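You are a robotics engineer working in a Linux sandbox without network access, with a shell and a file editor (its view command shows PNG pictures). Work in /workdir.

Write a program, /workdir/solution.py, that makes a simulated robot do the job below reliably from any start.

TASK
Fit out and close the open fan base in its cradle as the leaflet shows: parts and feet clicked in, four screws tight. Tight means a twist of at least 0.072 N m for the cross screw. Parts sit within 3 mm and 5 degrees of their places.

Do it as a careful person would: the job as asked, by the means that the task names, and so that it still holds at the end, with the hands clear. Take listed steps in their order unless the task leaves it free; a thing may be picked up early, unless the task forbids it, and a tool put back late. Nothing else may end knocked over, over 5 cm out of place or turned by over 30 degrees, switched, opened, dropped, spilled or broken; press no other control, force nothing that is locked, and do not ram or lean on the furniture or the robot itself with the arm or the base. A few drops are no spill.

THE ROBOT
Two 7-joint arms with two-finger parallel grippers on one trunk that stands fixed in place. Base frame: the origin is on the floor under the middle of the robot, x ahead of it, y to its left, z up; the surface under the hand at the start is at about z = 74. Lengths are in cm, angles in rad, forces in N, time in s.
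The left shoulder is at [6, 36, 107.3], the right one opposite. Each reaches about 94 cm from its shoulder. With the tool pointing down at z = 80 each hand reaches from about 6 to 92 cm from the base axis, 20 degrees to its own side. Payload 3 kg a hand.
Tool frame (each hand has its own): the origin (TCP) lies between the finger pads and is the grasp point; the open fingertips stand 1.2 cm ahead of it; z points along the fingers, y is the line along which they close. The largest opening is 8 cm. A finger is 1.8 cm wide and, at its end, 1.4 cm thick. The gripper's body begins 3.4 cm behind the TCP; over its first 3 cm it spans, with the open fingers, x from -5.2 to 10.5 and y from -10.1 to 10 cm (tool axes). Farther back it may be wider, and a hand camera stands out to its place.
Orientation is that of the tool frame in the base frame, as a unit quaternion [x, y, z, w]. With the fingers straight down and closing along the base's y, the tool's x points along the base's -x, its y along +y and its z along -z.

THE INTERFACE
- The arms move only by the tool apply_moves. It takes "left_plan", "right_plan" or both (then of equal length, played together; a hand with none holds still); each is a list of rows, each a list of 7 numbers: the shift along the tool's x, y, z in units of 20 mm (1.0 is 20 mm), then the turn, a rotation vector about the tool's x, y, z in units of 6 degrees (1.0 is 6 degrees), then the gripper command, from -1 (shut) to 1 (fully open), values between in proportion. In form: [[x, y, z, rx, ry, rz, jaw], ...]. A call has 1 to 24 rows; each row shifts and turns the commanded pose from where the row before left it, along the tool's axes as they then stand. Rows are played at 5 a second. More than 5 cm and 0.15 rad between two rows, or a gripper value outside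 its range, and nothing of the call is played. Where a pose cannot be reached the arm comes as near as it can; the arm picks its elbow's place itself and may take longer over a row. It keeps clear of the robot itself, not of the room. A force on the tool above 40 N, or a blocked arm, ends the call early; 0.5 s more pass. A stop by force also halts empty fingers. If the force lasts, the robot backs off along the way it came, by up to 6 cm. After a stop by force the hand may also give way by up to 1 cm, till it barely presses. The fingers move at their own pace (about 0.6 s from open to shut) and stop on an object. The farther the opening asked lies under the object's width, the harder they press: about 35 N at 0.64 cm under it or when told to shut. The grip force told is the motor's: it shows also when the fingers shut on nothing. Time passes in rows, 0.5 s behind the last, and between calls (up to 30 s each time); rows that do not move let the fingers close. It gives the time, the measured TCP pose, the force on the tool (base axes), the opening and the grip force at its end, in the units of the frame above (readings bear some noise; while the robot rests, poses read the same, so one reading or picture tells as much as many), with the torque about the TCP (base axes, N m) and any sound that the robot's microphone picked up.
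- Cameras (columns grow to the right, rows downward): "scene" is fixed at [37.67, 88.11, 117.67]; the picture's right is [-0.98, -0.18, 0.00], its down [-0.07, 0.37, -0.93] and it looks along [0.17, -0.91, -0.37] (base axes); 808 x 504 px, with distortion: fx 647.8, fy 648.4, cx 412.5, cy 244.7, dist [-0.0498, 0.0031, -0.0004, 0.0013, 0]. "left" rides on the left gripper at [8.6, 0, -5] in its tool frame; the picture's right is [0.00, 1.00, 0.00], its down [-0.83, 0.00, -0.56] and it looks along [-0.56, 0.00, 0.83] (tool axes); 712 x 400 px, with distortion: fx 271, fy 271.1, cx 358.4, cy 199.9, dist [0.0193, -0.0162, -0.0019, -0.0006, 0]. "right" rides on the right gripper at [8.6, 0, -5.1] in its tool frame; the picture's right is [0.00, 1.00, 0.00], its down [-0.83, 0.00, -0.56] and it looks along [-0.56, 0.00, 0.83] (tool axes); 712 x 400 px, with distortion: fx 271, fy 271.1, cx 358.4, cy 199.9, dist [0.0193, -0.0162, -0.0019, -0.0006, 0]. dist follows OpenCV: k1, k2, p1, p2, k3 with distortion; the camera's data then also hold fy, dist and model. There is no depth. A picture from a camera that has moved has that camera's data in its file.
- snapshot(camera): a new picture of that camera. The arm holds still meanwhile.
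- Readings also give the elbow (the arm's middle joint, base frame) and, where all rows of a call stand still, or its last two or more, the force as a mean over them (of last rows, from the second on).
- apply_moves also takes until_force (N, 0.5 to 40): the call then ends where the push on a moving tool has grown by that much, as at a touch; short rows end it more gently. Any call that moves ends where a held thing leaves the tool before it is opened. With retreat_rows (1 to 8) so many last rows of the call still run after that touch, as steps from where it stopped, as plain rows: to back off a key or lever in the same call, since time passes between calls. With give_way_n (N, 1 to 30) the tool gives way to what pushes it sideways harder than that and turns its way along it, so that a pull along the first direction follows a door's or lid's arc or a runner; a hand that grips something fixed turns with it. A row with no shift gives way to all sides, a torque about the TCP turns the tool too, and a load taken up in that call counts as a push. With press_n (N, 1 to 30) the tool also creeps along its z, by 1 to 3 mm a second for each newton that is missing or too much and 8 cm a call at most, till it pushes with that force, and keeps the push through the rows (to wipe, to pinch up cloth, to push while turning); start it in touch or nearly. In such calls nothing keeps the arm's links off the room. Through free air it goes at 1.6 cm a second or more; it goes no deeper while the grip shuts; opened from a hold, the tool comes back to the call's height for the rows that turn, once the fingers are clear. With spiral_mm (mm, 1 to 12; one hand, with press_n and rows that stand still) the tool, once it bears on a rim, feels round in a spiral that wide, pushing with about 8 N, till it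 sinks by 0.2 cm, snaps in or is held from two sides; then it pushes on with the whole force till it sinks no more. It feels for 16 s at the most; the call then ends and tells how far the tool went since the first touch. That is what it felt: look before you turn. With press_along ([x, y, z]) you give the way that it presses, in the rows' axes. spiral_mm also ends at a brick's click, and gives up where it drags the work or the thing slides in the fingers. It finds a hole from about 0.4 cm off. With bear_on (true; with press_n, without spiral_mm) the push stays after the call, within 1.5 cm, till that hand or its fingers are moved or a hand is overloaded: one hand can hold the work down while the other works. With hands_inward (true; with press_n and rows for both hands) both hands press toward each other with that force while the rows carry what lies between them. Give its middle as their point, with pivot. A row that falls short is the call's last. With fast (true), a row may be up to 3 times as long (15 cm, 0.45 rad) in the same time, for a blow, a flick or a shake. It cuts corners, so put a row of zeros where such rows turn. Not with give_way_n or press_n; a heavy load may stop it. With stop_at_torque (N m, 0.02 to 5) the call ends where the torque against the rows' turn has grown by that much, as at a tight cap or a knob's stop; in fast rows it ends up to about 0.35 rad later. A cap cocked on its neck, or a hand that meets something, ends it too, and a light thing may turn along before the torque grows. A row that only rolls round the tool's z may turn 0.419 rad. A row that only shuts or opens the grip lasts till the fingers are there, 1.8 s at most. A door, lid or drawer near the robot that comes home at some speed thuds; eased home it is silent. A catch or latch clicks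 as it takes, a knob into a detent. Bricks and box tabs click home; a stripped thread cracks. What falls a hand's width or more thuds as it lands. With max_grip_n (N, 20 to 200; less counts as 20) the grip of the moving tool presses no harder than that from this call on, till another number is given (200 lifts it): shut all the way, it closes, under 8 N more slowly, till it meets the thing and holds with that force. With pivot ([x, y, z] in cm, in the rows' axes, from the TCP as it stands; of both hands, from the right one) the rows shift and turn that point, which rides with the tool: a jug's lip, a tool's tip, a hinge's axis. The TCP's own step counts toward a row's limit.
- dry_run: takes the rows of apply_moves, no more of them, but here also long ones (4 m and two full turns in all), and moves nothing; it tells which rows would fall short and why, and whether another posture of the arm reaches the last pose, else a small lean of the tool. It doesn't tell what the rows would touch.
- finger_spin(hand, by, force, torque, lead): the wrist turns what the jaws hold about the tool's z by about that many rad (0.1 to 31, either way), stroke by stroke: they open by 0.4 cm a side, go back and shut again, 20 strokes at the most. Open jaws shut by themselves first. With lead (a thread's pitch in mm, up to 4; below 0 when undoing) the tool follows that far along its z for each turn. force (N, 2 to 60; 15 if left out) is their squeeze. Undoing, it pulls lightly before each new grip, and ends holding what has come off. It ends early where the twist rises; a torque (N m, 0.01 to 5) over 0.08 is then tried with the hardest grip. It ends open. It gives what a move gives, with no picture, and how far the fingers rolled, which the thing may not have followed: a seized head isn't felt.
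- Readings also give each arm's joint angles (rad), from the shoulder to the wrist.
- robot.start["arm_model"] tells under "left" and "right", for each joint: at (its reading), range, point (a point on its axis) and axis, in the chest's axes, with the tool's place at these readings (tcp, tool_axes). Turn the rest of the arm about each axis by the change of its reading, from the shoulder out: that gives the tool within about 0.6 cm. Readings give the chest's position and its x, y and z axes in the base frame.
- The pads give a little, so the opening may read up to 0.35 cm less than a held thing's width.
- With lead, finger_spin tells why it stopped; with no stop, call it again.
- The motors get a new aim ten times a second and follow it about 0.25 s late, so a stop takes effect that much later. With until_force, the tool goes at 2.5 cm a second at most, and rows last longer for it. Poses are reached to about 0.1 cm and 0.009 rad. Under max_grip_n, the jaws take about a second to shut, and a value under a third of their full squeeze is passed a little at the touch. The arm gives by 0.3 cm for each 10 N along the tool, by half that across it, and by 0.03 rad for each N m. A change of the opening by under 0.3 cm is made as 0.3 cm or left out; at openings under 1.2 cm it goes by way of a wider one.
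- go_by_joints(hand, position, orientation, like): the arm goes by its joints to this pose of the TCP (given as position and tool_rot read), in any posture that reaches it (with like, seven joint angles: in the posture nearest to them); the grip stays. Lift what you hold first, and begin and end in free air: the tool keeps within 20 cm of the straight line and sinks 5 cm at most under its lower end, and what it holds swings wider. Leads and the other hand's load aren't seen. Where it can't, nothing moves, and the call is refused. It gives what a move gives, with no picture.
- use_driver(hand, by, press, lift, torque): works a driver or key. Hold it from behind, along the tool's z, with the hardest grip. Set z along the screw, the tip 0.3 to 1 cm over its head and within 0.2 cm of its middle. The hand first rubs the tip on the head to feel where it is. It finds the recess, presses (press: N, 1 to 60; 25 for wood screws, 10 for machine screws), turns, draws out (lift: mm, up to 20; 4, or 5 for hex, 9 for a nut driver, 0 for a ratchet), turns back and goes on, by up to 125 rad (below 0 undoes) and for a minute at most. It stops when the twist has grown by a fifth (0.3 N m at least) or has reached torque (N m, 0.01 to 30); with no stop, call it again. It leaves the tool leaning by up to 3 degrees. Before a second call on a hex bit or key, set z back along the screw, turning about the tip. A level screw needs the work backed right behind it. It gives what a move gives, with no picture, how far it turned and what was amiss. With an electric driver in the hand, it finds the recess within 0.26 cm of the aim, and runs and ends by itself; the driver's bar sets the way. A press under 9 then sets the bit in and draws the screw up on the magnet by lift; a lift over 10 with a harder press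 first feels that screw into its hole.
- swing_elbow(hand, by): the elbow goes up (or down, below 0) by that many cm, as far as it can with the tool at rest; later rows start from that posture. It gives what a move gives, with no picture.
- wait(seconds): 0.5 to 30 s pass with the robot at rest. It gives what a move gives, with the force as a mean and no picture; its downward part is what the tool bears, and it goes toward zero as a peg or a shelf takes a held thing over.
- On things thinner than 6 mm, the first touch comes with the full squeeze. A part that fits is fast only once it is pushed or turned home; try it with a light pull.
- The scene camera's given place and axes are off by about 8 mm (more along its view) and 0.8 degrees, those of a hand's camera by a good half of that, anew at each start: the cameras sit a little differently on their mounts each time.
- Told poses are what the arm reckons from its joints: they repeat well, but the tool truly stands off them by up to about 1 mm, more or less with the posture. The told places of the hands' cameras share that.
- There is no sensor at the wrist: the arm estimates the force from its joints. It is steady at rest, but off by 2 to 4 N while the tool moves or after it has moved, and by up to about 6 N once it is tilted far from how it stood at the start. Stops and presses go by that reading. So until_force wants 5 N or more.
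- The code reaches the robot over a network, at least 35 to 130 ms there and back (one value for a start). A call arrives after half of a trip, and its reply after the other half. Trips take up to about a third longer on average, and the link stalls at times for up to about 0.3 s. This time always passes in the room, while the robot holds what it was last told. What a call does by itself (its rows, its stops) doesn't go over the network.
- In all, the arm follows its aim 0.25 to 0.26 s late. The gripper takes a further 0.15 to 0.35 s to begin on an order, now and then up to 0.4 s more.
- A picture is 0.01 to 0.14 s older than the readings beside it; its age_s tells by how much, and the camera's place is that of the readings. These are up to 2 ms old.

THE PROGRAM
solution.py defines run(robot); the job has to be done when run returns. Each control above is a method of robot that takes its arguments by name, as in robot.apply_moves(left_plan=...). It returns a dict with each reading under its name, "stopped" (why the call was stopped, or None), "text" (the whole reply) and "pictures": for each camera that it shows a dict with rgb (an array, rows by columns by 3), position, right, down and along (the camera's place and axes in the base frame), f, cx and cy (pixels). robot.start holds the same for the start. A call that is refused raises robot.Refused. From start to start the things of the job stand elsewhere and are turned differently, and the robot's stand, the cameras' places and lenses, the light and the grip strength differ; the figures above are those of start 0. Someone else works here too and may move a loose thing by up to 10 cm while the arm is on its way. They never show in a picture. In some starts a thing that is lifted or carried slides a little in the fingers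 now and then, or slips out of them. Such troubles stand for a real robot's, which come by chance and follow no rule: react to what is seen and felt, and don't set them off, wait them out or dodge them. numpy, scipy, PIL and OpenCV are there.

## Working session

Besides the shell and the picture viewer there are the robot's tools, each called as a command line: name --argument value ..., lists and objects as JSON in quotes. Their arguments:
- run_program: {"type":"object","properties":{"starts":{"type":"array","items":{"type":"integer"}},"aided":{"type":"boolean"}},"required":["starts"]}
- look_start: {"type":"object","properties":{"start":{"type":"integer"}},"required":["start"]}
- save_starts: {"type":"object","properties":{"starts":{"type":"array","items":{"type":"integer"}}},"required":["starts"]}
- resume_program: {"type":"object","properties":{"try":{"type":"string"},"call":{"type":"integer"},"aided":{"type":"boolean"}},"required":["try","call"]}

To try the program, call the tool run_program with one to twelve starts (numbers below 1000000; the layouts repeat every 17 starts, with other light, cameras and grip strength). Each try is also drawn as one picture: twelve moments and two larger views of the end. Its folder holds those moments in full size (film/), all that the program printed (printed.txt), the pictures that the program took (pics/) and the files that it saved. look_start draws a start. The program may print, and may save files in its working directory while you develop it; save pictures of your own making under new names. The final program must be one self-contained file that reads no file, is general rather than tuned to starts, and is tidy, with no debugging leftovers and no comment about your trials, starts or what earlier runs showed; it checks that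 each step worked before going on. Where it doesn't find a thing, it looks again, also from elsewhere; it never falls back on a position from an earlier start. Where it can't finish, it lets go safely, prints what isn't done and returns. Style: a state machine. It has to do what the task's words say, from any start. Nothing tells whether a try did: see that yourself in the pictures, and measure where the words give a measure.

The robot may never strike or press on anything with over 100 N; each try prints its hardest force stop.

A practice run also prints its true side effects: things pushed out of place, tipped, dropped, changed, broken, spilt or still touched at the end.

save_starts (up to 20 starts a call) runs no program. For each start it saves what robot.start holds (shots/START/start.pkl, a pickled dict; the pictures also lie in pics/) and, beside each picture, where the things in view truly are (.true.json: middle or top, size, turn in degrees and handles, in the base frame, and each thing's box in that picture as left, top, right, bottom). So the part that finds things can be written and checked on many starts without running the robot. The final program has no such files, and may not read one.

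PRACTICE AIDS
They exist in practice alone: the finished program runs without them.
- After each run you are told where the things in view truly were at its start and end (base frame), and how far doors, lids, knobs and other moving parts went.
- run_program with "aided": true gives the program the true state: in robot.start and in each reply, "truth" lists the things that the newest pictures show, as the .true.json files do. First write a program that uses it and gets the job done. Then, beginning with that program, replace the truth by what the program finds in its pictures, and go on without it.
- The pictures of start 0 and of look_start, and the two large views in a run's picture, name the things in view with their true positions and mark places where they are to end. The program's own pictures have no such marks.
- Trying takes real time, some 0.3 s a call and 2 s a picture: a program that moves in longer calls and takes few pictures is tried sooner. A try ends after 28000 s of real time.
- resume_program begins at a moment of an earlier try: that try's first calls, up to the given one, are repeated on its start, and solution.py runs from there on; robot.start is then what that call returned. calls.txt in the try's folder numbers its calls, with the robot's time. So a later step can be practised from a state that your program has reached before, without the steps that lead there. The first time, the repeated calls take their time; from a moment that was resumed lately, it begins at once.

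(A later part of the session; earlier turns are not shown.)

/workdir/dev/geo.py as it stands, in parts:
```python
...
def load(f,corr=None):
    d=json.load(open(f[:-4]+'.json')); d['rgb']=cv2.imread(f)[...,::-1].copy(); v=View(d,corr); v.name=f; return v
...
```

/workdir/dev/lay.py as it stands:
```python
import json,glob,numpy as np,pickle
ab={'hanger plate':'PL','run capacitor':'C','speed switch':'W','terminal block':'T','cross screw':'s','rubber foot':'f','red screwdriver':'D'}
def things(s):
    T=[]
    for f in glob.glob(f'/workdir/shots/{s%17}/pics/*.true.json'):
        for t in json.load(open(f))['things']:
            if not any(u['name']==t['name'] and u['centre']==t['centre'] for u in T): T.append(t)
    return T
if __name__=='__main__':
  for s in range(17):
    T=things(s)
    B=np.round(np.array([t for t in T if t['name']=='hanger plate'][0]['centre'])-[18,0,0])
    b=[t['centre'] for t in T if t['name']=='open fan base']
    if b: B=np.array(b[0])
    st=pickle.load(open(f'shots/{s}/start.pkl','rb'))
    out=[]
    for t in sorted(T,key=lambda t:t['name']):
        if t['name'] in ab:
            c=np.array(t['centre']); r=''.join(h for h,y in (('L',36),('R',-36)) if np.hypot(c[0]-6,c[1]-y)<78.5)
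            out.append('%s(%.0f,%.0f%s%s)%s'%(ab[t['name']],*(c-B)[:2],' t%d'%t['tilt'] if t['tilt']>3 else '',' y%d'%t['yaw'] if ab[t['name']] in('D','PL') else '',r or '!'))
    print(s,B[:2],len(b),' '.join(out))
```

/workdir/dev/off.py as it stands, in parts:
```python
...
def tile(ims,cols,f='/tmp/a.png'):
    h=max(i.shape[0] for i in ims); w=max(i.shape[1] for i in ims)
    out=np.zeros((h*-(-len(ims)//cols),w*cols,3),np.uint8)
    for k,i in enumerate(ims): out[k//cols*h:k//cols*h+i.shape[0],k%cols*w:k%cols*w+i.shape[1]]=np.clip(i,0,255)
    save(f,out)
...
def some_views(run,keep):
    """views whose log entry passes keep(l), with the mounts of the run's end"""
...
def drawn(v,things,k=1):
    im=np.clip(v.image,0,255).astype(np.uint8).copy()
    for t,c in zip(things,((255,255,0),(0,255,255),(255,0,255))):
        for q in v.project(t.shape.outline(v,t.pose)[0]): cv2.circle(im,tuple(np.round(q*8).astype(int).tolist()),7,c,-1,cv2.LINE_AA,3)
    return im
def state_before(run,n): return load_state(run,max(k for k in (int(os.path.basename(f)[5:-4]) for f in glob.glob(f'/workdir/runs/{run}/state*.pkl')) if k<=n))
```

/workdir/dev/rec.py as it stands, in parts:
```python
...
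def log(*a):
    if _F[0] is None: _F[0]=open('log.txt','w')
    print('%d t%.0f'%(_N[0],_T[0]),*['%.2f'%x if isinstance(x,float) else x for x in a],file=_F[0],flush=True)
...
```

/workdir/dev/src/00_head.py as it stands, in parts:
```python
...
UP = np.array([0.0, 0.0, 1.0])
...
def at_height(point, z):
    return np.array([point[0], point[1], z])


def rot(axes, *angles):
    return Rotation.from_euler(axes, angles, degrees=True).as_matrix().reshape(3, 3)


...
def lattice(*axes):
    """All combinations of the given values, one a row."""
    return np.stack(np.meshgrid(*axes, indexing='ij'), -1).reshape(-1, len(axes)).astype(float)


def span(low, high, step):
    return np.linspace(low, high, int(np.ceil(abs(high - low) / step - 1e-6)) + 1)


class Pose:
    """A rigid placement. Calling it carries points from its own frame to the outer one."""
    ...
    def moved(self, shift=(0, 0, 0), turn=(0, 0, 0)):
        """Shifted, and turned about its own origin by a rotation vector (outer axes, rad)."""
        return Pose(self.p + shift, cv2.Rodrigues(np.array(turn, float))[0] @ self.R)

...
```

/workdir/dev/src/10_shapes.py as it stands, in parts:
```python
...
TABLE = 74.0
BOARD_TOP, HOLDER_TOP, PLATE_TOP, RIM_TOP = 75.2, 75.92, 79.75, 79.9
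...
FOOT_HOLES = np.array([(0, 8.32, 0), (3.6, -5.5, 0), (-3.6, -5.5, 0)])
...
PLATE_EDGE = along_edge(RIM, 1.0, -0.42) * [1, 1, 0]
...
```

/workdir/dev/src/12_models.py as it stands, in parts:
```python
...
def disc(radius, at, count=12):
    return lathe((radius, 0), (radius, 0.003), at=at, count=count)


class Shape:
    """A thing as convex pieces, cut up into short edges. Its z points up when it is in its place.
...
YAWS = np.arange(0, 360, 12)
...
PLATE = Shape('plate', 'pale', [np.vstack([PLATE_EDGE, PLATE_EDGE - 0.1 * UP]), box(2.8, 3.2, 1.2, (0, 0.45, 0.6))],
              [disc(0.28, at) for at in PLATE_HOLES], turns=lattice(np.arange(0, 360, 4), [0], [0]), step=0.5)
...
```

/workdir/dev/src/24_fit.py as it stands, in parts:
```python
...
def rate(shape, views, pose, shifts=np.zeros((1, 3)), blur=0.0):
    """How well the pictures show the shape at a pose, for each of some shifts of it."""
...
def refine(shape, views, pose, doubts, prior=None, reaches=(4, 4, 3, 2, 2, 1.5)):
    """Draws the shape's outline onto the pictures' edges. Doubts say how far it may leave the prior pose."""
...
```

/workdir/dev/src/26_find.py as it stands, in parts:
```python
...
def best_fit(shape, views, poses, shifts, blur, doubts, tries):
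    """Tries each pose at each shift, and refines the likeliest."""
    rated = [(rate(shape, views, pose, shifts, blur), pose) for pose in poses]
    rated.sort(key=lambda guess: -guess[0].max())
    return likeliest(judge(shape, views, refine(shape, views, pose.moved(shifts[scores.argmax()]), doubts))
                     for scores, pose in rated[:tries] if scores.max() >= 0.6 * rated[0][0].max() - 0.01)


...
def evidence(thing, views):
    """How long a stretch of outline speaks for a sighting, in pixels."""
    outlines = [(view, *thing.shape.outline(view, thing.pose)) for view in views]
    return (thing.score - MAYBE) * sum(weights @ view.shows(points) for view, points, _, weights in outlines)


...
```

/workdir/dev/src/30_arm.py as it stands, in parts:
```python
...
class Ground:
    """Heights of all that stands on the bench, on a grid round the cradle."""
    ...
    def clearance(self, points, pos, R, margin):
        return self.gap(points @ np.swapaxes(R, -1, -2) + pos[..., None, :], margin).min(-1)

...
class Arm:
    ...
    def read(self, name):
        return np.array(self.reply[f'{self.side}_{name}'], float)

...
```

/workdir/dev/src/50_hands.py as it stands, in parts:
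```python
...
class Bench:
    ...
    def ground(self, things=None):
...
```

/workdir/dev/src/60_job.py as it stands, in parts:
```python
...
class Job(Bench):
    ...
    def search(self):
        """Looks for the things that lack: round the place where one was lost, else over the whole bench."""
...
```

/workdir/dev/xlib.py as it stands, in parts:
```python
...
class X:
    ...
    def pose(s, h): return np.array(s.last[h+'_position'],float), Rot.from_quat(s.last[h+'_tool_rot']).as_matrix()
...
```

View /tmp/a.png

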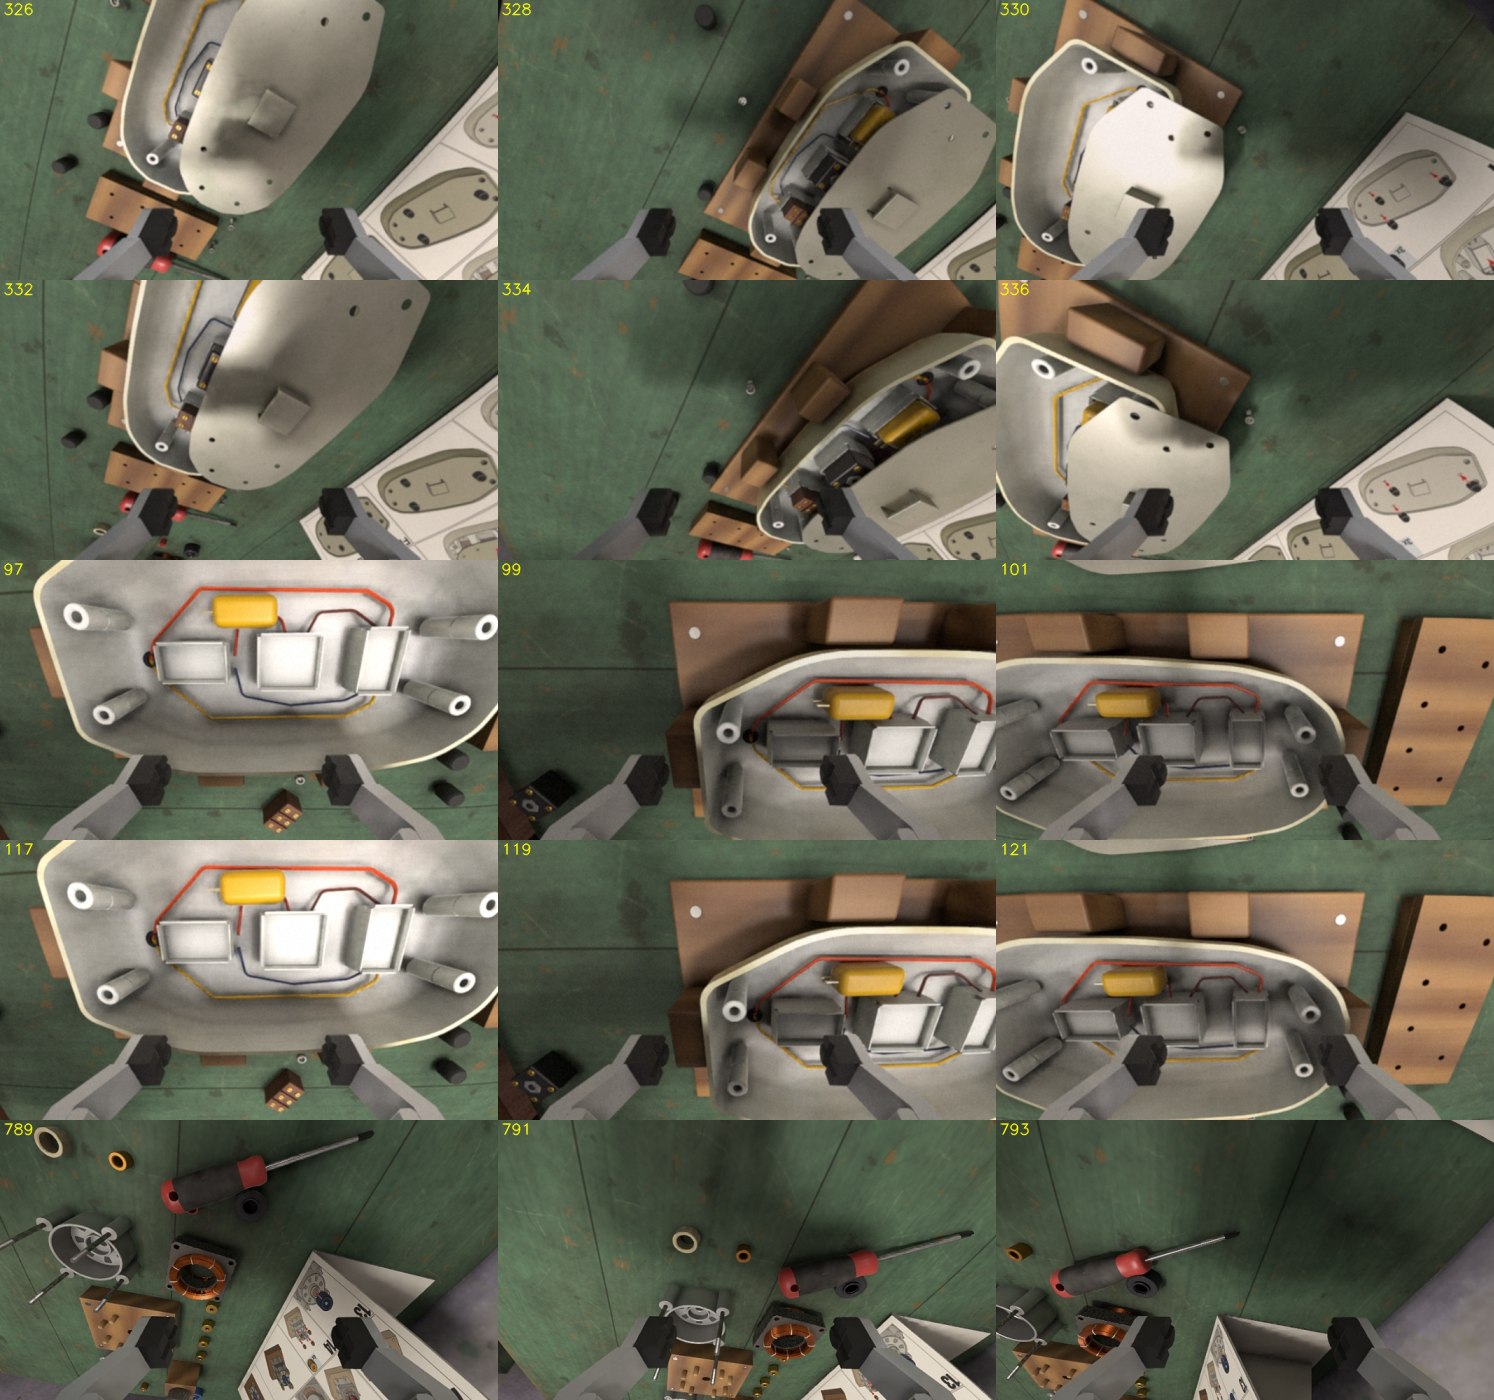

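```bash
cd /workdir; grep -H "took capacitor" runs/*/log.txt | awk '{print $1,$5}' | sort -k2 -n | tail -8; grep -h -B3 -A12 "took capacitor 3\|took capacitor 4" runs/025*/log.txt | cut -c1-200 | head -40; cat dev/src/24_fit.py; sed -n 1,110p dev/src/20_see.py; cat dev/off.py
```

```text
runs/023_start14/log.txt:71 3.75
runs/025_start14/log.txt:195 3.75
runs/030_start24/log.txt:153 3.78
runs/030_start29/log.txt:64 3.90
runs/035_start5/log.txt:112 3.98
runs/023_start14/log.txt:130 4.00
runs/025_start14/log.txt:69 4.03
runs/023_start14/log.txt:159 4.05
71 t119   recheck take [71] capacitor 0.84 d [ 0.11  0.05 -0.  ] [78.79 15.98 74.9 ] r[-35.5   0.   -0. ]
75 t122   settle [78.79 15.95 78.67] err [ 0.   -0.03  0.02] [-35.5  -0.   -0. ]
76 t127   touch False l tcp [78.77 16.02 76.14] tip None F[-1.3 -0.9  2.1] M[-0.18 -0.17  0.25] w4.92
78 t130  took capacitor 3.72 [-0.03  0.    1.24] z[0. 0.]
80 t133   recheck follow_load [80] capacitor 0.77 d [-0.07  0.07  0.  ] [-0.1   0.07  1.24] r[180.  -0. 180.]
80 t133   load 0.88 [-0.03  0.    1.24] z[0. 0.] -> [-0.23  0.04  1.37] z[-6.7 -0.1] SLID
84 t137   settle [58.62  6.54 80.41] err [-0.01 -0.03  0.04] [ 0.   6.7 -0.1]
85 t140   touch True l tcp [58.66  6.53 79.48] tip [59.05  6.56 77.26] F[-1.5  1.5  3.1] M[-0.17 -0.05  0.15] w3.72
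85 t140  offer [59.02  6.61 77.8 ] sunk 0.54
86 t142   press False l tcp [58.74  6.46 79.23] tip [59.14  6.47 77.02] F[-4.7  5.6 25.8] M[-0.46  0.32  0.06] w3.72
87 t144   press False l tcp [58.78  6.43 79.22] tip [59.18  6.44 77.01] F[-5.   4.9 29.4] M[-0.42  0.34  0.03] w3.72
92 t149  base [58.96  0.91  0.  ] r[0.7 0.  0. ]
94 t151   recheck follow_load [94] capacitor 0.04 d [ 0.02 -0.07  0.  ] [-0.28 -0.04  0.84] r[-180.    -6.7 -180. ]
94 t151   load 0.85 [-0.3   0.03  0.84] z[-6.7 -0.1] -> [-0.19  0.03  1.35] z[-6.5 -0.1] SLID
98 t154   settle [58.54  6.51 80.31] err [-0.01  0.03 -0.04] [ 0.8  6.5 -0.1]
99 t157   touch True l tcp [58.58  6.41 79.46] tip [58.91  6.45 77.26] F[-0.5 -0.1 -0.2] M[ 0.05 -0.09  0.13] w3.72
--
62 t115   recheck take [62] capacitor 0.83 d [ 0.09 -0.04  0.  ] [43.52  4.24 74.83] r[-36.   0.   0.]
66 t119   settle [43.58  4.27 78.59] err [0.06 0.03 0.01] [-36.  -0.   0.]
67 t123   touch False r tcp [43.51  4.25 76.08] tip None F[ 0.  -1.3  2.5] M[-0.1   0.33 -0.05] w4.92
69 t126  took capacitor 4.03 [-0.02  0.    1.25] z[0. 0.]
71 t128   recheck follow_load [71] capacitor 0.51 d [-0.05  0.1   0.  ] [-0.07  0.1   1.25] r[-180.   -0. -180.]
71 t128   load 0.51 [-0.02  0.    1.25] z[0. 0.] -> [-0.07  0.1   1.25] z[-0. -0.] 
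75 t131   settle [58.99  6.46 80.27] err [-0.07 -0.01 -0.01] [-0.1  0.  -0. ]
76 t134   touch True r tcp [59.06  6.45 79.08] tip [59.12  6.54 76.95] F[2.1 0.8 0.5] M[-0.15  0.34  0.03] w4.03
76 t134  offer [59.13  6.56 77.8 ] sunk 0.85
77 t136   press False r tcp [59.15  6.58 79.01] tip [59.23  6.65 76.88] F[-2.7 -4.8 25.8] M[-0.66  0.45 -0.17] w4.03
78 t139   press False r tcp [59.2   6.63 79.  ] tip [59.29  6.7  76.87] F[-2.9 -4.4 29.1] M[-0.71  0.46 -0.17] w4.03
83 t143  base [59.05  1.05  0.  ] r[0.7 0.  0. ]
85 t146   recheck follow_load [85] capacitor 0.39 d [ 0.02 -0.13  0.  ] [-0.06 -0.05  0.4 ] r[-180.   -0. -180.]
85 t146   load 0.39 [-0.08  0.09  0.4 ] z[-0. -0.] -> [-0.06 -0.05  0.4 ] z[-0. -0.] 
89 t149   settle [58.87  6.71 79.42] err [-0.06  0.01 -0.01] [ 0.7  0.  -0. ]
90 t151   touch True r tcp [58.97  6.71 79.06] tip [59.03  6.66 77.78] F[ 2.8 -0.3  0.2] M[-0.06  0.54 -0.08] w4.00
--
188 t255   recheck take [188] capacitor 0.83 d [ 0.01  0.01 -0.  ] [43.64  4.43 74.86] r[-36.4   0.   -0. ]
192 t258   settle [43.64  4.41 78.72] err [-0.   -0.02  0.11] [-36.4  -0.   -0. ]
193 t262   touch False r tcp [43.56  4.46 76.17] tip None F[ 2.3 -0.4 -0.3] M[ 0.17  0.37 -0.15] w4.90
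195 t266  took capacitor 3.75 [-0.09  0.    1.31] z[0. 0.]
197 t268   recheck follow_load [197] capacitor 0.78 d [-0.1   0.03 -0.  ] [-0.19  0.03  1.31] r[-179.9    0.  -180. ]
197 t268   load 0.78 [-0.09  0.    1.31] z[0. 0.] -> [-0.19  0.03  1.31] z[ 0. -0.] 


def agreement(view, pixels, normals, blur):
    """From -1 to 1, how well the picture has edges with these normals at these pixels."""
    x, y = normals.T
    return dot(sample(view.grain(blur), pixels), np.c_[x * x - y * y, 2 * x * y])


def rate(shape, views, pose, shifts=np.zeros((1, 3)), blur=0.0):
    """How well the pictures show the shape at a pose, for each of some shifts of it."""
    total, weight = np.zeros(len(shifts)), 10.0
    for view in views:
        points, normals, weights = shape.outline(view, pose)
        weights = weights * view.shows(points)
        pixels = view.project(points) + (view.project(pose.p + shifts) - view.project(pose.p))[:, None]
        total += agreement(view, pixels, normals, blur) @ weights
        weight += weights.sum()
    return total / weight


def edge_offsets(view, pixels, normals, reach):
    """How far along each normal the strongest edge lies, in pixels, and how clear it is."""
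    steps = span(-reach - 1, reach + 1, 0.5)
    slopes = [sample(s, pixels[:, None] + normals[:, None] * steps[:, None]) for s in view.slopes]
    strength = np.sum((slopes[0] * normals[:, :1, None] + slopes[1] * normals[:, 1:, None]) ** 2, axis=-1)
    left, middle, right = strength[:, :-2], strength[:, 1:-1], strength[:, 2:]
    merit = np.sqrt(middle) * (middle > left) * (middle >= right) * np.exp(-1.5 * (steps[1:-1] / reach) ** 2)
    best = np.arange(len(pixels)), merit.argmax(1)
    fine = (left - right)[best] / (2 * np.minimum((left - 2 * middle + right)[best], -1e-12))
    clear = middle[best] / (middle[best] + view.noise) * (merit[best] > 0)
    return steps[1:-1][best[1]] + np.clip(fine, -1, 1) * (steps[1] - steps[0]), clear


def refine(shape, views, pose, doubts, prior=None, reaches=(4, 4, 3, 2, 2, 1.5)):
    """Draws the shape's outline onto the pictures' edges. Doubts say how far it may leave the prior pose."""
    prior, doubts = prior or pose, np.array(doubts, float) * np.r_[1, 1, 1, np.radians([1, 1, 1])]
    for reach in reaches:
        rows, gaps, trust = [], [], []
        for view in views:
            points, normals, weights = shape.outline(view, pose)
            pixels = view.project(points)
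            offsets, clear = edge_offsets(view, pixels, normals, reach)
            pull = np.column_stack([dot(view.project(points + e) - pixels, normals) for e in np.eye(3) / 100]) * 100
            rows.append(np.c_[pull, np.cross(points - pose.p, pull)])
            gaps.append(offsets)
            trust.append(weights * clear * view.shows(points) / 5)
        rows, gaps, trust = map(np.concatenate, (rows, gaps, trust))
        back = np.r_[prior.p - pose.p, Rotation.from_matrix(prior.R @ pose.R.T).as_rotvec()]
        step = np.zeros(6)
        for scale in (reach, reach / 2, reach / 3):
            w = trust / (1 + ((gaps - rows @ step) / scale) ** 2)
            step = np.linalg.solve(rows.T @ (rows * w[:, None]) + np.diag(doubts ** -2),
                                   rows.T @ (w * gaps) + back / doubts ** 2)
        pose = pose.moved(step[:3], step[3:])
    return pose

# ---------------------------------------------------------------------------------- seeing

CAMERA = Pose((8.62, 0, -5.05), rot('YZ', -34.22, 90))       # in its hand's frame; axes: right, down, along


def ramp(value, zero, one):
    return np.clip((value - zero) / (one - zero), 0, 1)


def blurred(image, sigma):
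    return cv2.GaussianBlur(image, (0, 0), sigma)


def hues(image):
    """Two measures of colour that do not depend on brightness: green over red, green over blue."""
    logs = np.log(image + 4)
    return logs[..., 1] - logs[..., 0], logs[..., 1] - logs[..., 2]


def sample(image, pixels, outside=0.0):
    flat = np.asarray(pixels, np.float32).reshape(-1, 2)
    padded = np.pad(flat, ((0, 256 - len(flat) % 256), (0, 0))).reshape(-1, 256, 2)
    values = cv2.remap(image, padded, None, cv2.INTER_LINEAR, borderValue=(outside,) * 4)
    return values.reshape(-1, *image.shape[2:])[:len(flat)].reshape(np.shape(pixels)[:-1] + image.shape[2:])


class View:
    """A picture from a hand's camera, balanced so that the green bench has its usual colour."""
    BENCH = np.array([75, 90, 70], np.float32)

    def __init__(self, picture, arm):
        self.arm, self.width = arm, arm.width
        axes = np.column_stack([picture['right'], picture['down'], picture['along']])
        self.told = Pose(picture['position'] - arm.skew, Rotation.from_matrix(axes).as_matrix())
        self.tool = self.told @ CAMERA.inv()
        self.focal = np.array([picture['f'], picture.get('fy', picture['f'])])
        self.centre = np.array([picture['cx'], picture['cy']])
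        self.dist = np.array(picture.get('dist', np.zeros(5)), float)
        raw = np.asarray(picture['rgb'], np.float32)
        small = cv2.resize(raw, None, fx=0.125, fy=0.125, interpolation=cv2.INTER_AREA)
        over_red, over_blue = hues(small)
        bench = small[(over_red > 0.1) & (over_blue > 0.08)]
        if len(bench) > 300:
            arm.gain = self.BENCH / np.median(bench, axis=0)
        self.image = raw * arm.gain
        self.size = np.array(raw.shape[1::-1])
        self.ground = None
        self.cache = {}

    @property
    def camera(self):
        return self.told @ self.arm.mount

    def in_frame(self, frame):
        """The same picture, placed in another frame."""
        twin = copy.copy(self)
        twin.told, twin.tool, twin.ground = frame.inv() @ self.told, frame.inv() @ self.tool, None
        return twin

    def project(self, points):
        c = self.camera.inv()(points)
        depth = np.maximum(c[..., 2], 0.01)
        x, y = c[..., 0] / depth, c[..., 1] / depth
        k1, k2, p1, p2, k3 = self.dist
        r2 = np.minimum(x * x + y * y, 2.8)
        bulge = 1 + r2 * (k1 + r2 * (k2 + r2 * k3)) + np.clip(2 * p1 * y + 2 * p2 * x, -0.05, 0.05)
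        return np.stack([x * bulge + p2 * r2, y * bulge + p1 * r2], -1) * self.focal + self.centre

    def scale(self, point):
        """Pixels to the cm at a point."""
        return self.focal[0] / max(self.camera.inv()(point)[2], 1)

    def cached(self, key, make):
        if key not in self.cache:
            self.cache[key] = make()
        return self.cache[key]

    def tint(self, name):
        """For each pixel, from 0 to 1, how well it has the named colour."""
        def make():
            image = blurred(self.image, 1.2)
            (u, v), light = hues(image), image.mean(-1)
            return {'green': lambda: ramp(u, 0.05, 0.12) * ramp(v, 0.08, 0.16),
                    'brown': lambda: ramp(u, -0.1, -0.2) * ramp(v, 0.12, 0.2) * ramp(v, 0.65, 0.5),
                    'red': lambda: ramp(u, -0.35, -0.55) * ramp(v, 0.35, 0.2),
                    'yellow': lambda: ramp(v, 0.5, 0.8) * ramp(u, 0.12, 0.02) * ramp(u, -0.5, -0.35),
                    'grey': lambda: ramp(u + v, 0.3, 0.18) * ramp(u, -0.2, -0.1) * ramp(np.abs(v - 0.05), 0.25, 0.17),
                    'black': lambda: self.tint('grey') * ramp(light, 100, 70),
                    'glossy': lambda: (self.tint('grey') + self.tint('black')) / 2,
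                    'pale': lambda: ramp(u, 0.11, 0.04) * ramp(u, -0.18, -0.1) * ramp(v, 0.38, 0.28) * ramp(light, 55, 80),
                    'glint': lambda: ramp(blurred(self.tint('grey'), 3), 0.02, 0.3) * 1.5 * (
                        blurred(np.linalg.norm(self.grain(0), axis=-1), 3.5) - np.linalg.norm(self.grain(3.5), axis=-1)),
                    }[name]().astype(np.float32)
        return self.cached(name, make)

    @property
    def slopes(self):
        """The slopes of the colours along the rows and the columns; hue counts more than brightness."""
        def make():
            logs = np.sqrt(blurred(self.image, 0.8) + 10)
            logs = logs + 2 * blurred(logs - logs.mean(-1, keepdims=True), 0.6)
            return [cv2.Sobel(logs, cv2.CV_32F, *order, scale=1 / 8) for order in ((1, 0), (0, 1))]
        return self.cached('slopes', make)

    @property
    def noise(self):
        """The squared slope from which on an edge is believed."""
        return self.cached('noise', lambda: 0.004 + 3 * float(np.median(sum(dot(s, s) for s in self.slopes)[::3, ::3])))

import glob,pickle,numpy as np,types,json,cv2,time,sys,os
for f in sorted(glob.glob('/workdir/dev/src/*.py')): exec(compile(open(f).read(),f,'exec'))
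from lay import things
np.set_printoptions(precision=2,suppress=True,linewidth=200)
def save(f,img): cv2.imwrite(f,np.ascontiguousarray(np.clip(img,0,255).astype(np.uint8)[...,::-1]))
def tile(ims,cols,f='/tmp/a.png'):
    h=max(i.shape[0] for i in ims); w=max(i.shape[1] for i in ims)
    out=np.zeros((h*-(-len(ims)//cols),w*cols,3),np.uint8)
    for k,i in enumerate(ims): out[k//cols*h:k//cols*h+i.shape[0],k%cols*w:k%cols*w+i.shape[1]]=np.clip(i,0,255)
    save(f,out)
def start_views(s):
    rb=types.SimpleNamespace(start=pickle.load(open(f'/workdir/shots/{s}/start.pkl','rb')))
    A={h:Arm(rb,h) for h in('left','right')}
    return A,[View(rb.start['pictures'][h],A[h]) for h in A]
def load_pic(f):
    d=json.load(open(f[:-4]+'.json')); d['rgb']=cv2.imread(f)[...,::-1]; return d
def load_run(d):
    """-> arms, views (each with .tag, .file)"""
    d=d if d.startswith('/') else glob.glob(f'/workdir/runs/{d}')[0]
    s=int(d.split('start')[-1])
    A,_=start_views(s%17)
    L=pickle.load(open(d+'/views.pkl','rb'))
    fs=[f for f in sorted(glob.glob(d+'/pics/*.png'),key=lambda f:int(os.path.basename(f).split('_')[0])) if not os.path.basename(f).startswith('000') and 'scene' not in f]
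    V=[]
    for l,f in zip(L,fs):
        a=A[l['side']]; a.reply=l['reply']; a.skew=l.get('skew',a.skew); v=View(load_pic(f),a); v.tag=l['tag']; v.file=f; v.log=l
        assert np.linalg.norm(v.told.p-l['told'])<.2,(f,v.told.p,l['told'])
        a.mount=Pose().moved(l['mount'][:3],l['mount'][3:]); V.append(v)
    return A,V
DATA={int(d.split('start')[-1]):d for d in glob.glob('/workdir/runs/02[01]_start*')}
def load_cal(s):
    A,V=load_run(DATA[s]); cal=pickle.load(open('/workdir/dev/cal.pkl','rb'))
    for h,a in A.items(): a.mount=Pose().moved(cal[s,h][0][:3],cal[s,h][0][3:]); a.cradle=Pose(*cal[s,h][1:3]); a.base=Pose(*cal[s,h][3:5])
    return A,V
def crop(v,c,r=2.0,n=200,draw=(),col=((255,0,0),(0,255,255),(255,255,0),(255,0,255))):
    p=v.project(np.array(c,float)); R=r*v.scale(np.array(c,float)); k=n/(2*R)
    M=np.array([[k,0,n/2-k*p[0]],[0,k,n/2-k*p[1]]])
    im=np.clip(cv2.warpAffine(v.image,M,(n,n),flags=cv2.INTER_CUBIC),0,255).astype(np.uint8).copy()
    for P,cc in zip(draw,col*9):
        for q in (np.asarray(P).reshape(-1,2)-p)*k+n/2: cv2.circle(im,tuple(np.round(q*8).astype(int).tolist()),5,cc,-1,cv2.LINE_AA,3)
    return im
def label(im,t): cv2.putText(im,str(t),(2,12),0,.42,(255,255,255),1,cv2.LINE_AA); return im
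def views_of(d):
    A,V=load_run(d); return A,{v.log['n']:v for v in V}
SH={s.name:s for s in STOCK}
def load_state(run,n):
    s=int(run.split('start')[-1]); rb=types.SimpleNamespace(start=pickle.load(open(f'/workdir/shots/{s%17}/start.pkl','rb')))
    rb.Refused=KeyError; J=Job(rb); memo={}
    class U(pickle.Unpickler):
        def persistent_load(s,i):
            if i[0]=='t':
                t=memo.setdefault(i[1],Thing.__new__(Thing)); t.__dict__.update(i[2]); return t
            return SH[i[1]] if i[0]=='s' else J.arms[i[1]=='right'] if i[0]=='a' else Pose(i[1],np.array(i[2])) if i[0]=='p' else (Pick if i[0]=='k' else Move)(*i[1])
    d,A=U(open(f'/workdir/runs/{run}/state{n}.pkl','rb')).load(); J.__dict__.update(d)
    for a,x in zip(J.arms,A): a.__dict__.update(x)
    return J
def some_views(run,keep):
    """views whose log entry passes keep(l), with the mounts of the run's end"""
    d=f'/workdir/runs/{run}'; A,_=start_views(int(run.split('start')[-1])%17); L=pickle.load(open(d+'/views.pkl','rb'))
    fs=[f for f in sorted(glob.glob(d+'/pics/*.png'),key=lambda f:int(os.path.basename(f).split('_')[0])) if not os.path.basename(f).startswith('000') and 'scene' not in f]
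    V={}
    for l in L: A[l['side']].mount=Pose().moved(l['mount'][:3],l['mount'][3:])
    for i,(l,f) in enumerate(zip(L,fs)):
        if keep(l) or i<2:
            a=A[l['side']]; a.reply=l['reply']; a.skew=l.get('skew',a.skew); v=View(load_pic(f),a); v.log=l; v.n=l['n']
            if keep(l): V[l['n']]=v
    return V
def load_of(v): n,p,R=v.log['load']; return Thing(SH[n],Pose(p,R))
def drawn(v,things,k=1):
    im=np.clip(v.image,0,255).astype(np.uint8).copy()
    for t,c in zip(things,((255,255,0),(0,255,255),(255,0,255))):
        for q in v.project(t.shape.outline(v,t.pose)[0]): cv2.circle(im,tuple(np.round(q*8).astype(int).tolist()),7,c,-1,cv2.LINE_AA,3)
    return im
def state_before(run,n): return load_state(run,max(k for k in (int(os.path.basename(f)[5:-4]) for f in glob.glob(f'/workdir/runs/{run}/state*.pkl')) if k<=n))
```

```bash
cd /workdir; sed -n 110,181p dev/src/20_see.py
cat > dev/t56.py <<'E'
from off import *
run='035_start10'
def resting_poses(ground, near):
    under = np.vstack([PLATE_EDGE[::2] * k for k in (1, 0.8, 0.6, 0.3)]) + PLATE.tip
    tilts = Rotation.from_rotvec(lattice(*[span(-45, 45, 7.5)] * 2, [0]), degrees=True).as_matrix()
    for yaw in YAWS:
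        turns = tilts @ rot('Z', yaw)
        for spot in at_height(near, 0) + lattice(*[span(-7.5, 7.5, 1.5)] * 2, [0]):
            heights = -ground.clearance(under, spot, turns, 0)
            if heights.min() > TABLE + 0.3:
                yield Pose(at_height(spot, heights.min()), turns[heights.argmin()])
for ns,near in (((326,328,330),(60.8,3.7,75.8)),((332,334,336),(60.5,2.7,75)),((353,355,357),(60.9,4,75)),((360,362,364),(60.9,4,75)),((366,368,370),(66,2,75))):
    V=some_views(run,lambda l:l['n'] in ns); J=state_before(run,ns[0]); views=list(V.values())
    g=Ground(J.cradle,True)
    for v in views: v.ground=Ground(J.cradle)
    t=time.time(); poses=list(resting_poses(g,np.array(near))); t1=time.time()
    b=best_fit(PLATE,views,poses,lattice(*[span(-.6,.6,.4)]*2,[0]),5.0,(.5,.5,.5,8,8,8),24); t2=time.time()
    ps=[b.pose.moved(turn=np.radians(turn)) for turn in lattice(*[span(-12, 12, 6)] * 2, [-6, -3,0,3, 6])]
    c=best_fit(PLATE,views,ps,lattice(*[span(-1,1,.4)]*3),3.0,(.5,.5,.5,8,8,8),12)
    print(ns,len(poses),'%.0f %.0f %.0f'%(t1-t,t2-t1,time.time()-t2),[(round(x.score,2),round(evidence(x,views)),x.pose.p,round(x.pose.yaw),round(x.pose.tilt)) for x in (b,c)],flush=True)
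    pickle.dump([drawn(v,[b,c]) for v in views],open('/tmp/pl%d.pkl'%ns[0],'wb'))
tile([cv2.resize(i,None,fx=.7,fy=.7,interpolation=cv2.INTER_AREA) for n in (326,332,353,360,366) for i in pickle.load(open('/tmp/pl%d.pkl'%n,'rb'))],3)
E
cd dev; (ulimit -v 3000000; timeout 550 python t56.py)
```

```text
    def grain(self, blur):
        """For each pixel the direction of its edge, as a vector of twice that angle, long if it is clear."""
        def make():
            if blur:
                return blurred(self.grain(0), blur)
            x, y = self.slopes
            xx, yy = dot(x, x), dot(y, y)
            return np.dstack([xx - yy, 2 * dot(x, y)]) / (xx + yy + self.noise)[..., None]
        return self.cached(('grain', blur), make)

    def cover(self, solids, grow):
        """A mask that is 0 where convex solids stand in the picture, widened by some pixels."""
        mask = np.ones(self.size[::-1], np.float32)
        for points in solids:
            pixels = np.clip(self.project(points), -5000, 5000)
            cv2.fillConvexPoly(mask, cv2.convexHull(np.round(pixels).astype(np.int32)), 0)
        return cv2.erode(mask, np.ones((2 * grow + 1,) * 2, np.uint8), borderValue=0)

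    @property
    def clear(self):
        """A mask of the pixels that the hand's own fingers leave free."""
        def make():
            pad = lattice([-0.9, 0.9], [0, 1.5], [-0.7, 1.2])
            stem = np.vstack([lattice([-0.9, 0.9], [0.9, 1.6], [-0.6]), lattice([-1.1, 1.1], [1.7, 2.9], [-3.4])])
            return self.cover([self.tool((part + [0, self.width / 2, 0]) * [1, side, 1])
                               for part in (pad, stem) for side in (1, -1)], 4)
        return self.cached('clear', make)

    def sees(self, points):
        pixels = self.project(points)
        inside = np.all((pixels > 4) & (pixels < self.size - 5), axis=-1)
        between = np.abs(self.tool.inv()(points)[..., 1]) < self.width / 2 - 0.05
        return (sample(self.clear, pixels) > 0.99) | (inside & between)

    def shows(self, points):
        """Like sees, but what stands on the bench hides points too."""
        if self.ground is None:
            return self.sees(points)
        sight = points[..., None, :] + unit(self.camera.p - points)[..., None, :] * span(0.8, 9, 0.6)[:, None]
        return self.sees(points) & (self.ground.gap(sight).min(-1) > 0)


def match_colours(views, patches, poses):
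    """The (x, y, yaw) at which patches (points, colour) show their colours best, and how well."""
    R = Rotation.from_euler('Z', poses[:, 2:], degrees=True).as_matrix()
    score = np.zeros(len(poses))
    for points, colour in patches:
        placed = points @ R.transpose(0, 2, 1) + (poses * [1, 1, 0])[:, None]
        hits, seen = 0, 0.2 * len(points)
        for view in views:
            pixels = view.project(placed)
            clear = sample(view.clear, pixels)
            hits, seen = hits + dot(sample(view.tint(colour), pixels), clear), seen + clear.sum(1)
        score += hits / seen / len(patches)
    return poses[score.argmax()], score.max()


def search_colours(views, patches, centre, ranges):
    """match_colours from coarse to fine, within ranges of (x, y, yaw) round a centre."""
    for steps in ((1.5, 1.5, 10), (0.6, 0.6, 3), (0.2, 0.2, 1)):
        poses = centre + lattice(*(span(-r, r, s) for r, s in zip(ranges, steps)))
        (centre, score), ranges = match_colours(views, patches, poses), 1.2 * np.array(steps)
    return Pose.level(*centre), score


def find_cradle(views):
    patches = [(along_edge(RIM, 2.5, -0.6), 'pale'),
               (np.vstack([along_edge(BOARD, 2.5, -0.6), along_edge(HOLDER, 2.5, -0.6)]), 'brown'),
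               (np.vstack([along_edge(BOARD, 2.5, 1.0), along_edge(HOLDER, 2.5, 1.0)]), 'green')]
    return search_colours(views, patches, np.array([60.0, 0, 0]), (18, 27, 30))

(326, 328, 330) 3630 3 13 2 [(np.float64(0.82), 2183, array([64.38,  0.65, 79.96]), 1, 0), (np.float64(0.82), 2184, array([64.38,  0.65, 79.96]), 1, 0)]
(332, 334, 336) 3630 3 14 2 [(np.float64(0.8), 1915, array([64.4 ,  0.62, 79.98]), 1, 0), (np.float64(0.8), 1914, array([64.4 ,  0.62, 79.98]), 1, 0)]
(353, 355, 357) 3630 3 14 1 [(np.float64(0.45), 953, array([59.09,  0.98, 80.04]), 1, 2), (np.float64(0.46), 713, array([58.98,  0.72, 79.61]), 2, 5)]
(360, 362, 364) 3630 3 15 2 [(np.float64(0.38), 708, array([58.71,  1.1 , 80.02]), 0, 2), (np.float64(0.38), 685, array([58.56,  0.98, 79.99]), 3, 1)]
(366, 368, 370) 3630 3 14 1 [(np.float64(0.76), 1642, array([69.66,  2.32, 77.9 ]), 44, 25), (np.float64(0.76), 1649, array([69.65,  2.31, 77.91]), 44, 25)]
```

View /tmp/a.png

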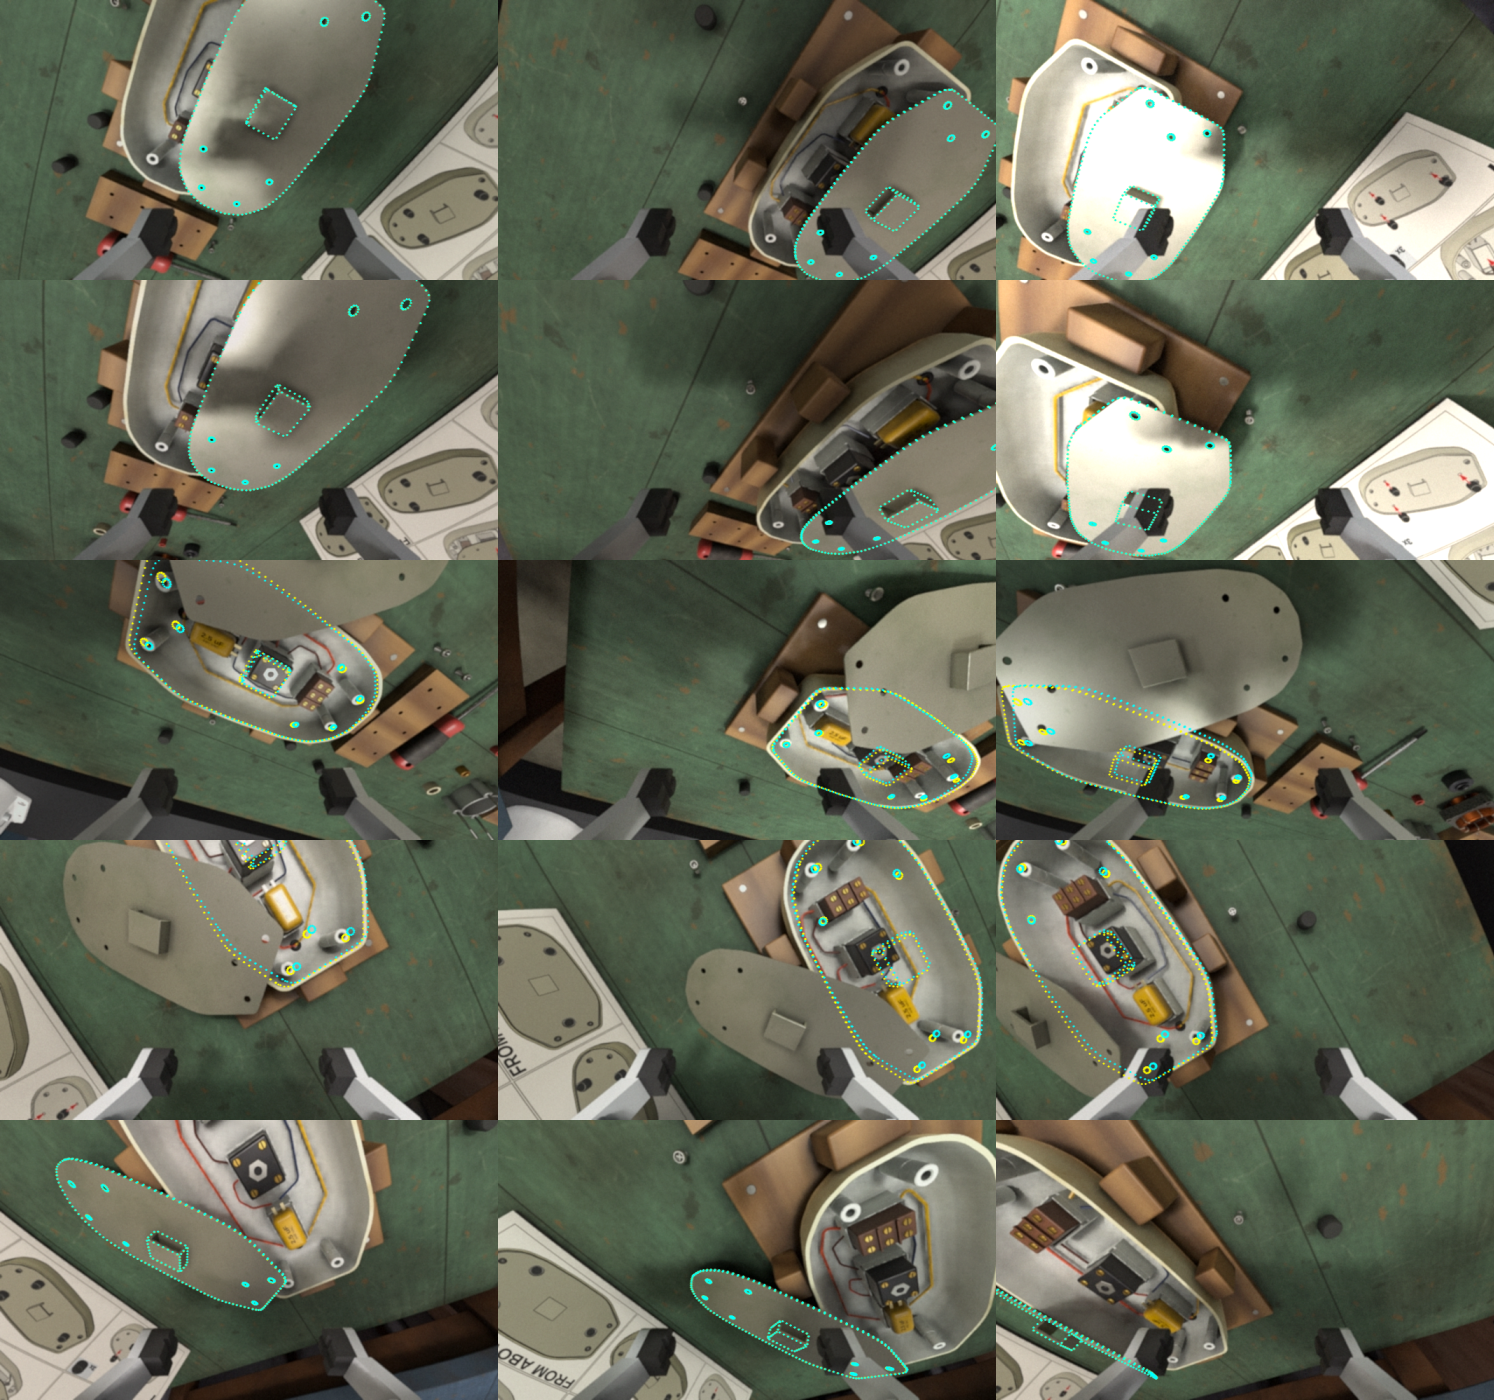

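```bash
cd /workdir/dev; cat > t57.py <<'E'
from off import *
BRIDGE = Shape('bridge', 'pale', PLATE.pieces[1:], [disc(0.28, at) for at in FOOT_HOLES])
import re
for run in sorted(os.path.basename(d) for d in glob.glob('/workdir/runs/03[345]_start*')):
    txt=open(f'/workdir/runs/{run}/log.txt').read().splitlines()
    for i,l in enumerate(txt):
        if 'inspect plate True' in l:
            ns=eval(re.search(r'\[.*?\]',txt[i-1]).group()); p,r=[np.array(x.split(),float) for x in re.findall(r'\[(.*?)\]',l)]
            V=some_views(run,lambda l:l['n'] in ns); J=state_before(run,ns[0]); views=list(V.values())
            cr=Pose(*views[0].log['cradle'])
            for v in views: v.ground=Ground(cr)
            pose=Pose(p,rot('ZYX',*r))
            f=refine(PLATE,views,Pose(*views[0].log['base']).moved(RIM_TOP*UP),(.5,.5,.5,8,8,8))
            print(run,ns[0],'true %.2f %.2f'%(rate(PLATE,views,pose)[0],rate(BRIDGE,views,pose)[0]),'rim %.2f %.2f'%(rate(PLATE,views,f)[0],rate(BRIDGE,views,f)[0]),flush=True)
            break
E
(ulimit -v 3000000; timeout 550 python t57.py)
```

```text
033_start51 197 true 0.90 0.67 rim 0.65 0.07
033_start53 201 true 0.89 0.66 rim 0.67 0.06
033_start55 175 true 0.89 0.67 rim 0.68 -0.07
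033_start56 214 true 0.89 0.69 rim 0.49 0.02
033_start58 212 true 0.90 0.68 rim 0.68 0.09
033_start71 217 true 0.90 0.66 rim 0.65 -0.07
034_start57 189 true 0.90 0.66 rim 0.63 -0.09
034_start59 224 true 0.89 0.63 rim 0.44 -0.09
034_start61 146 true 0.90 0.65 rim 0.70 0.11
034_start63 33 true 0.83 0.54 rim 0.72 0.06
034_start65 198 true 0.89 0.68 rim 0.70 0.09
034_start69 212 true 0.90 0.66 rim 0.50 -0.04
035_start10 287 true 0.90 0.69 rim 0.69 0.07
035_start13 111 true 0.87 0.63 rim 0.70 0.05
035_start14 338 true 0.89 0.66 rim 0.71 0.09
035_start6 251 true 0.87 0.62 rim 0.67 0.01
035_start8 306 true 0.90 0.67 rim 0.68 -0.13
```

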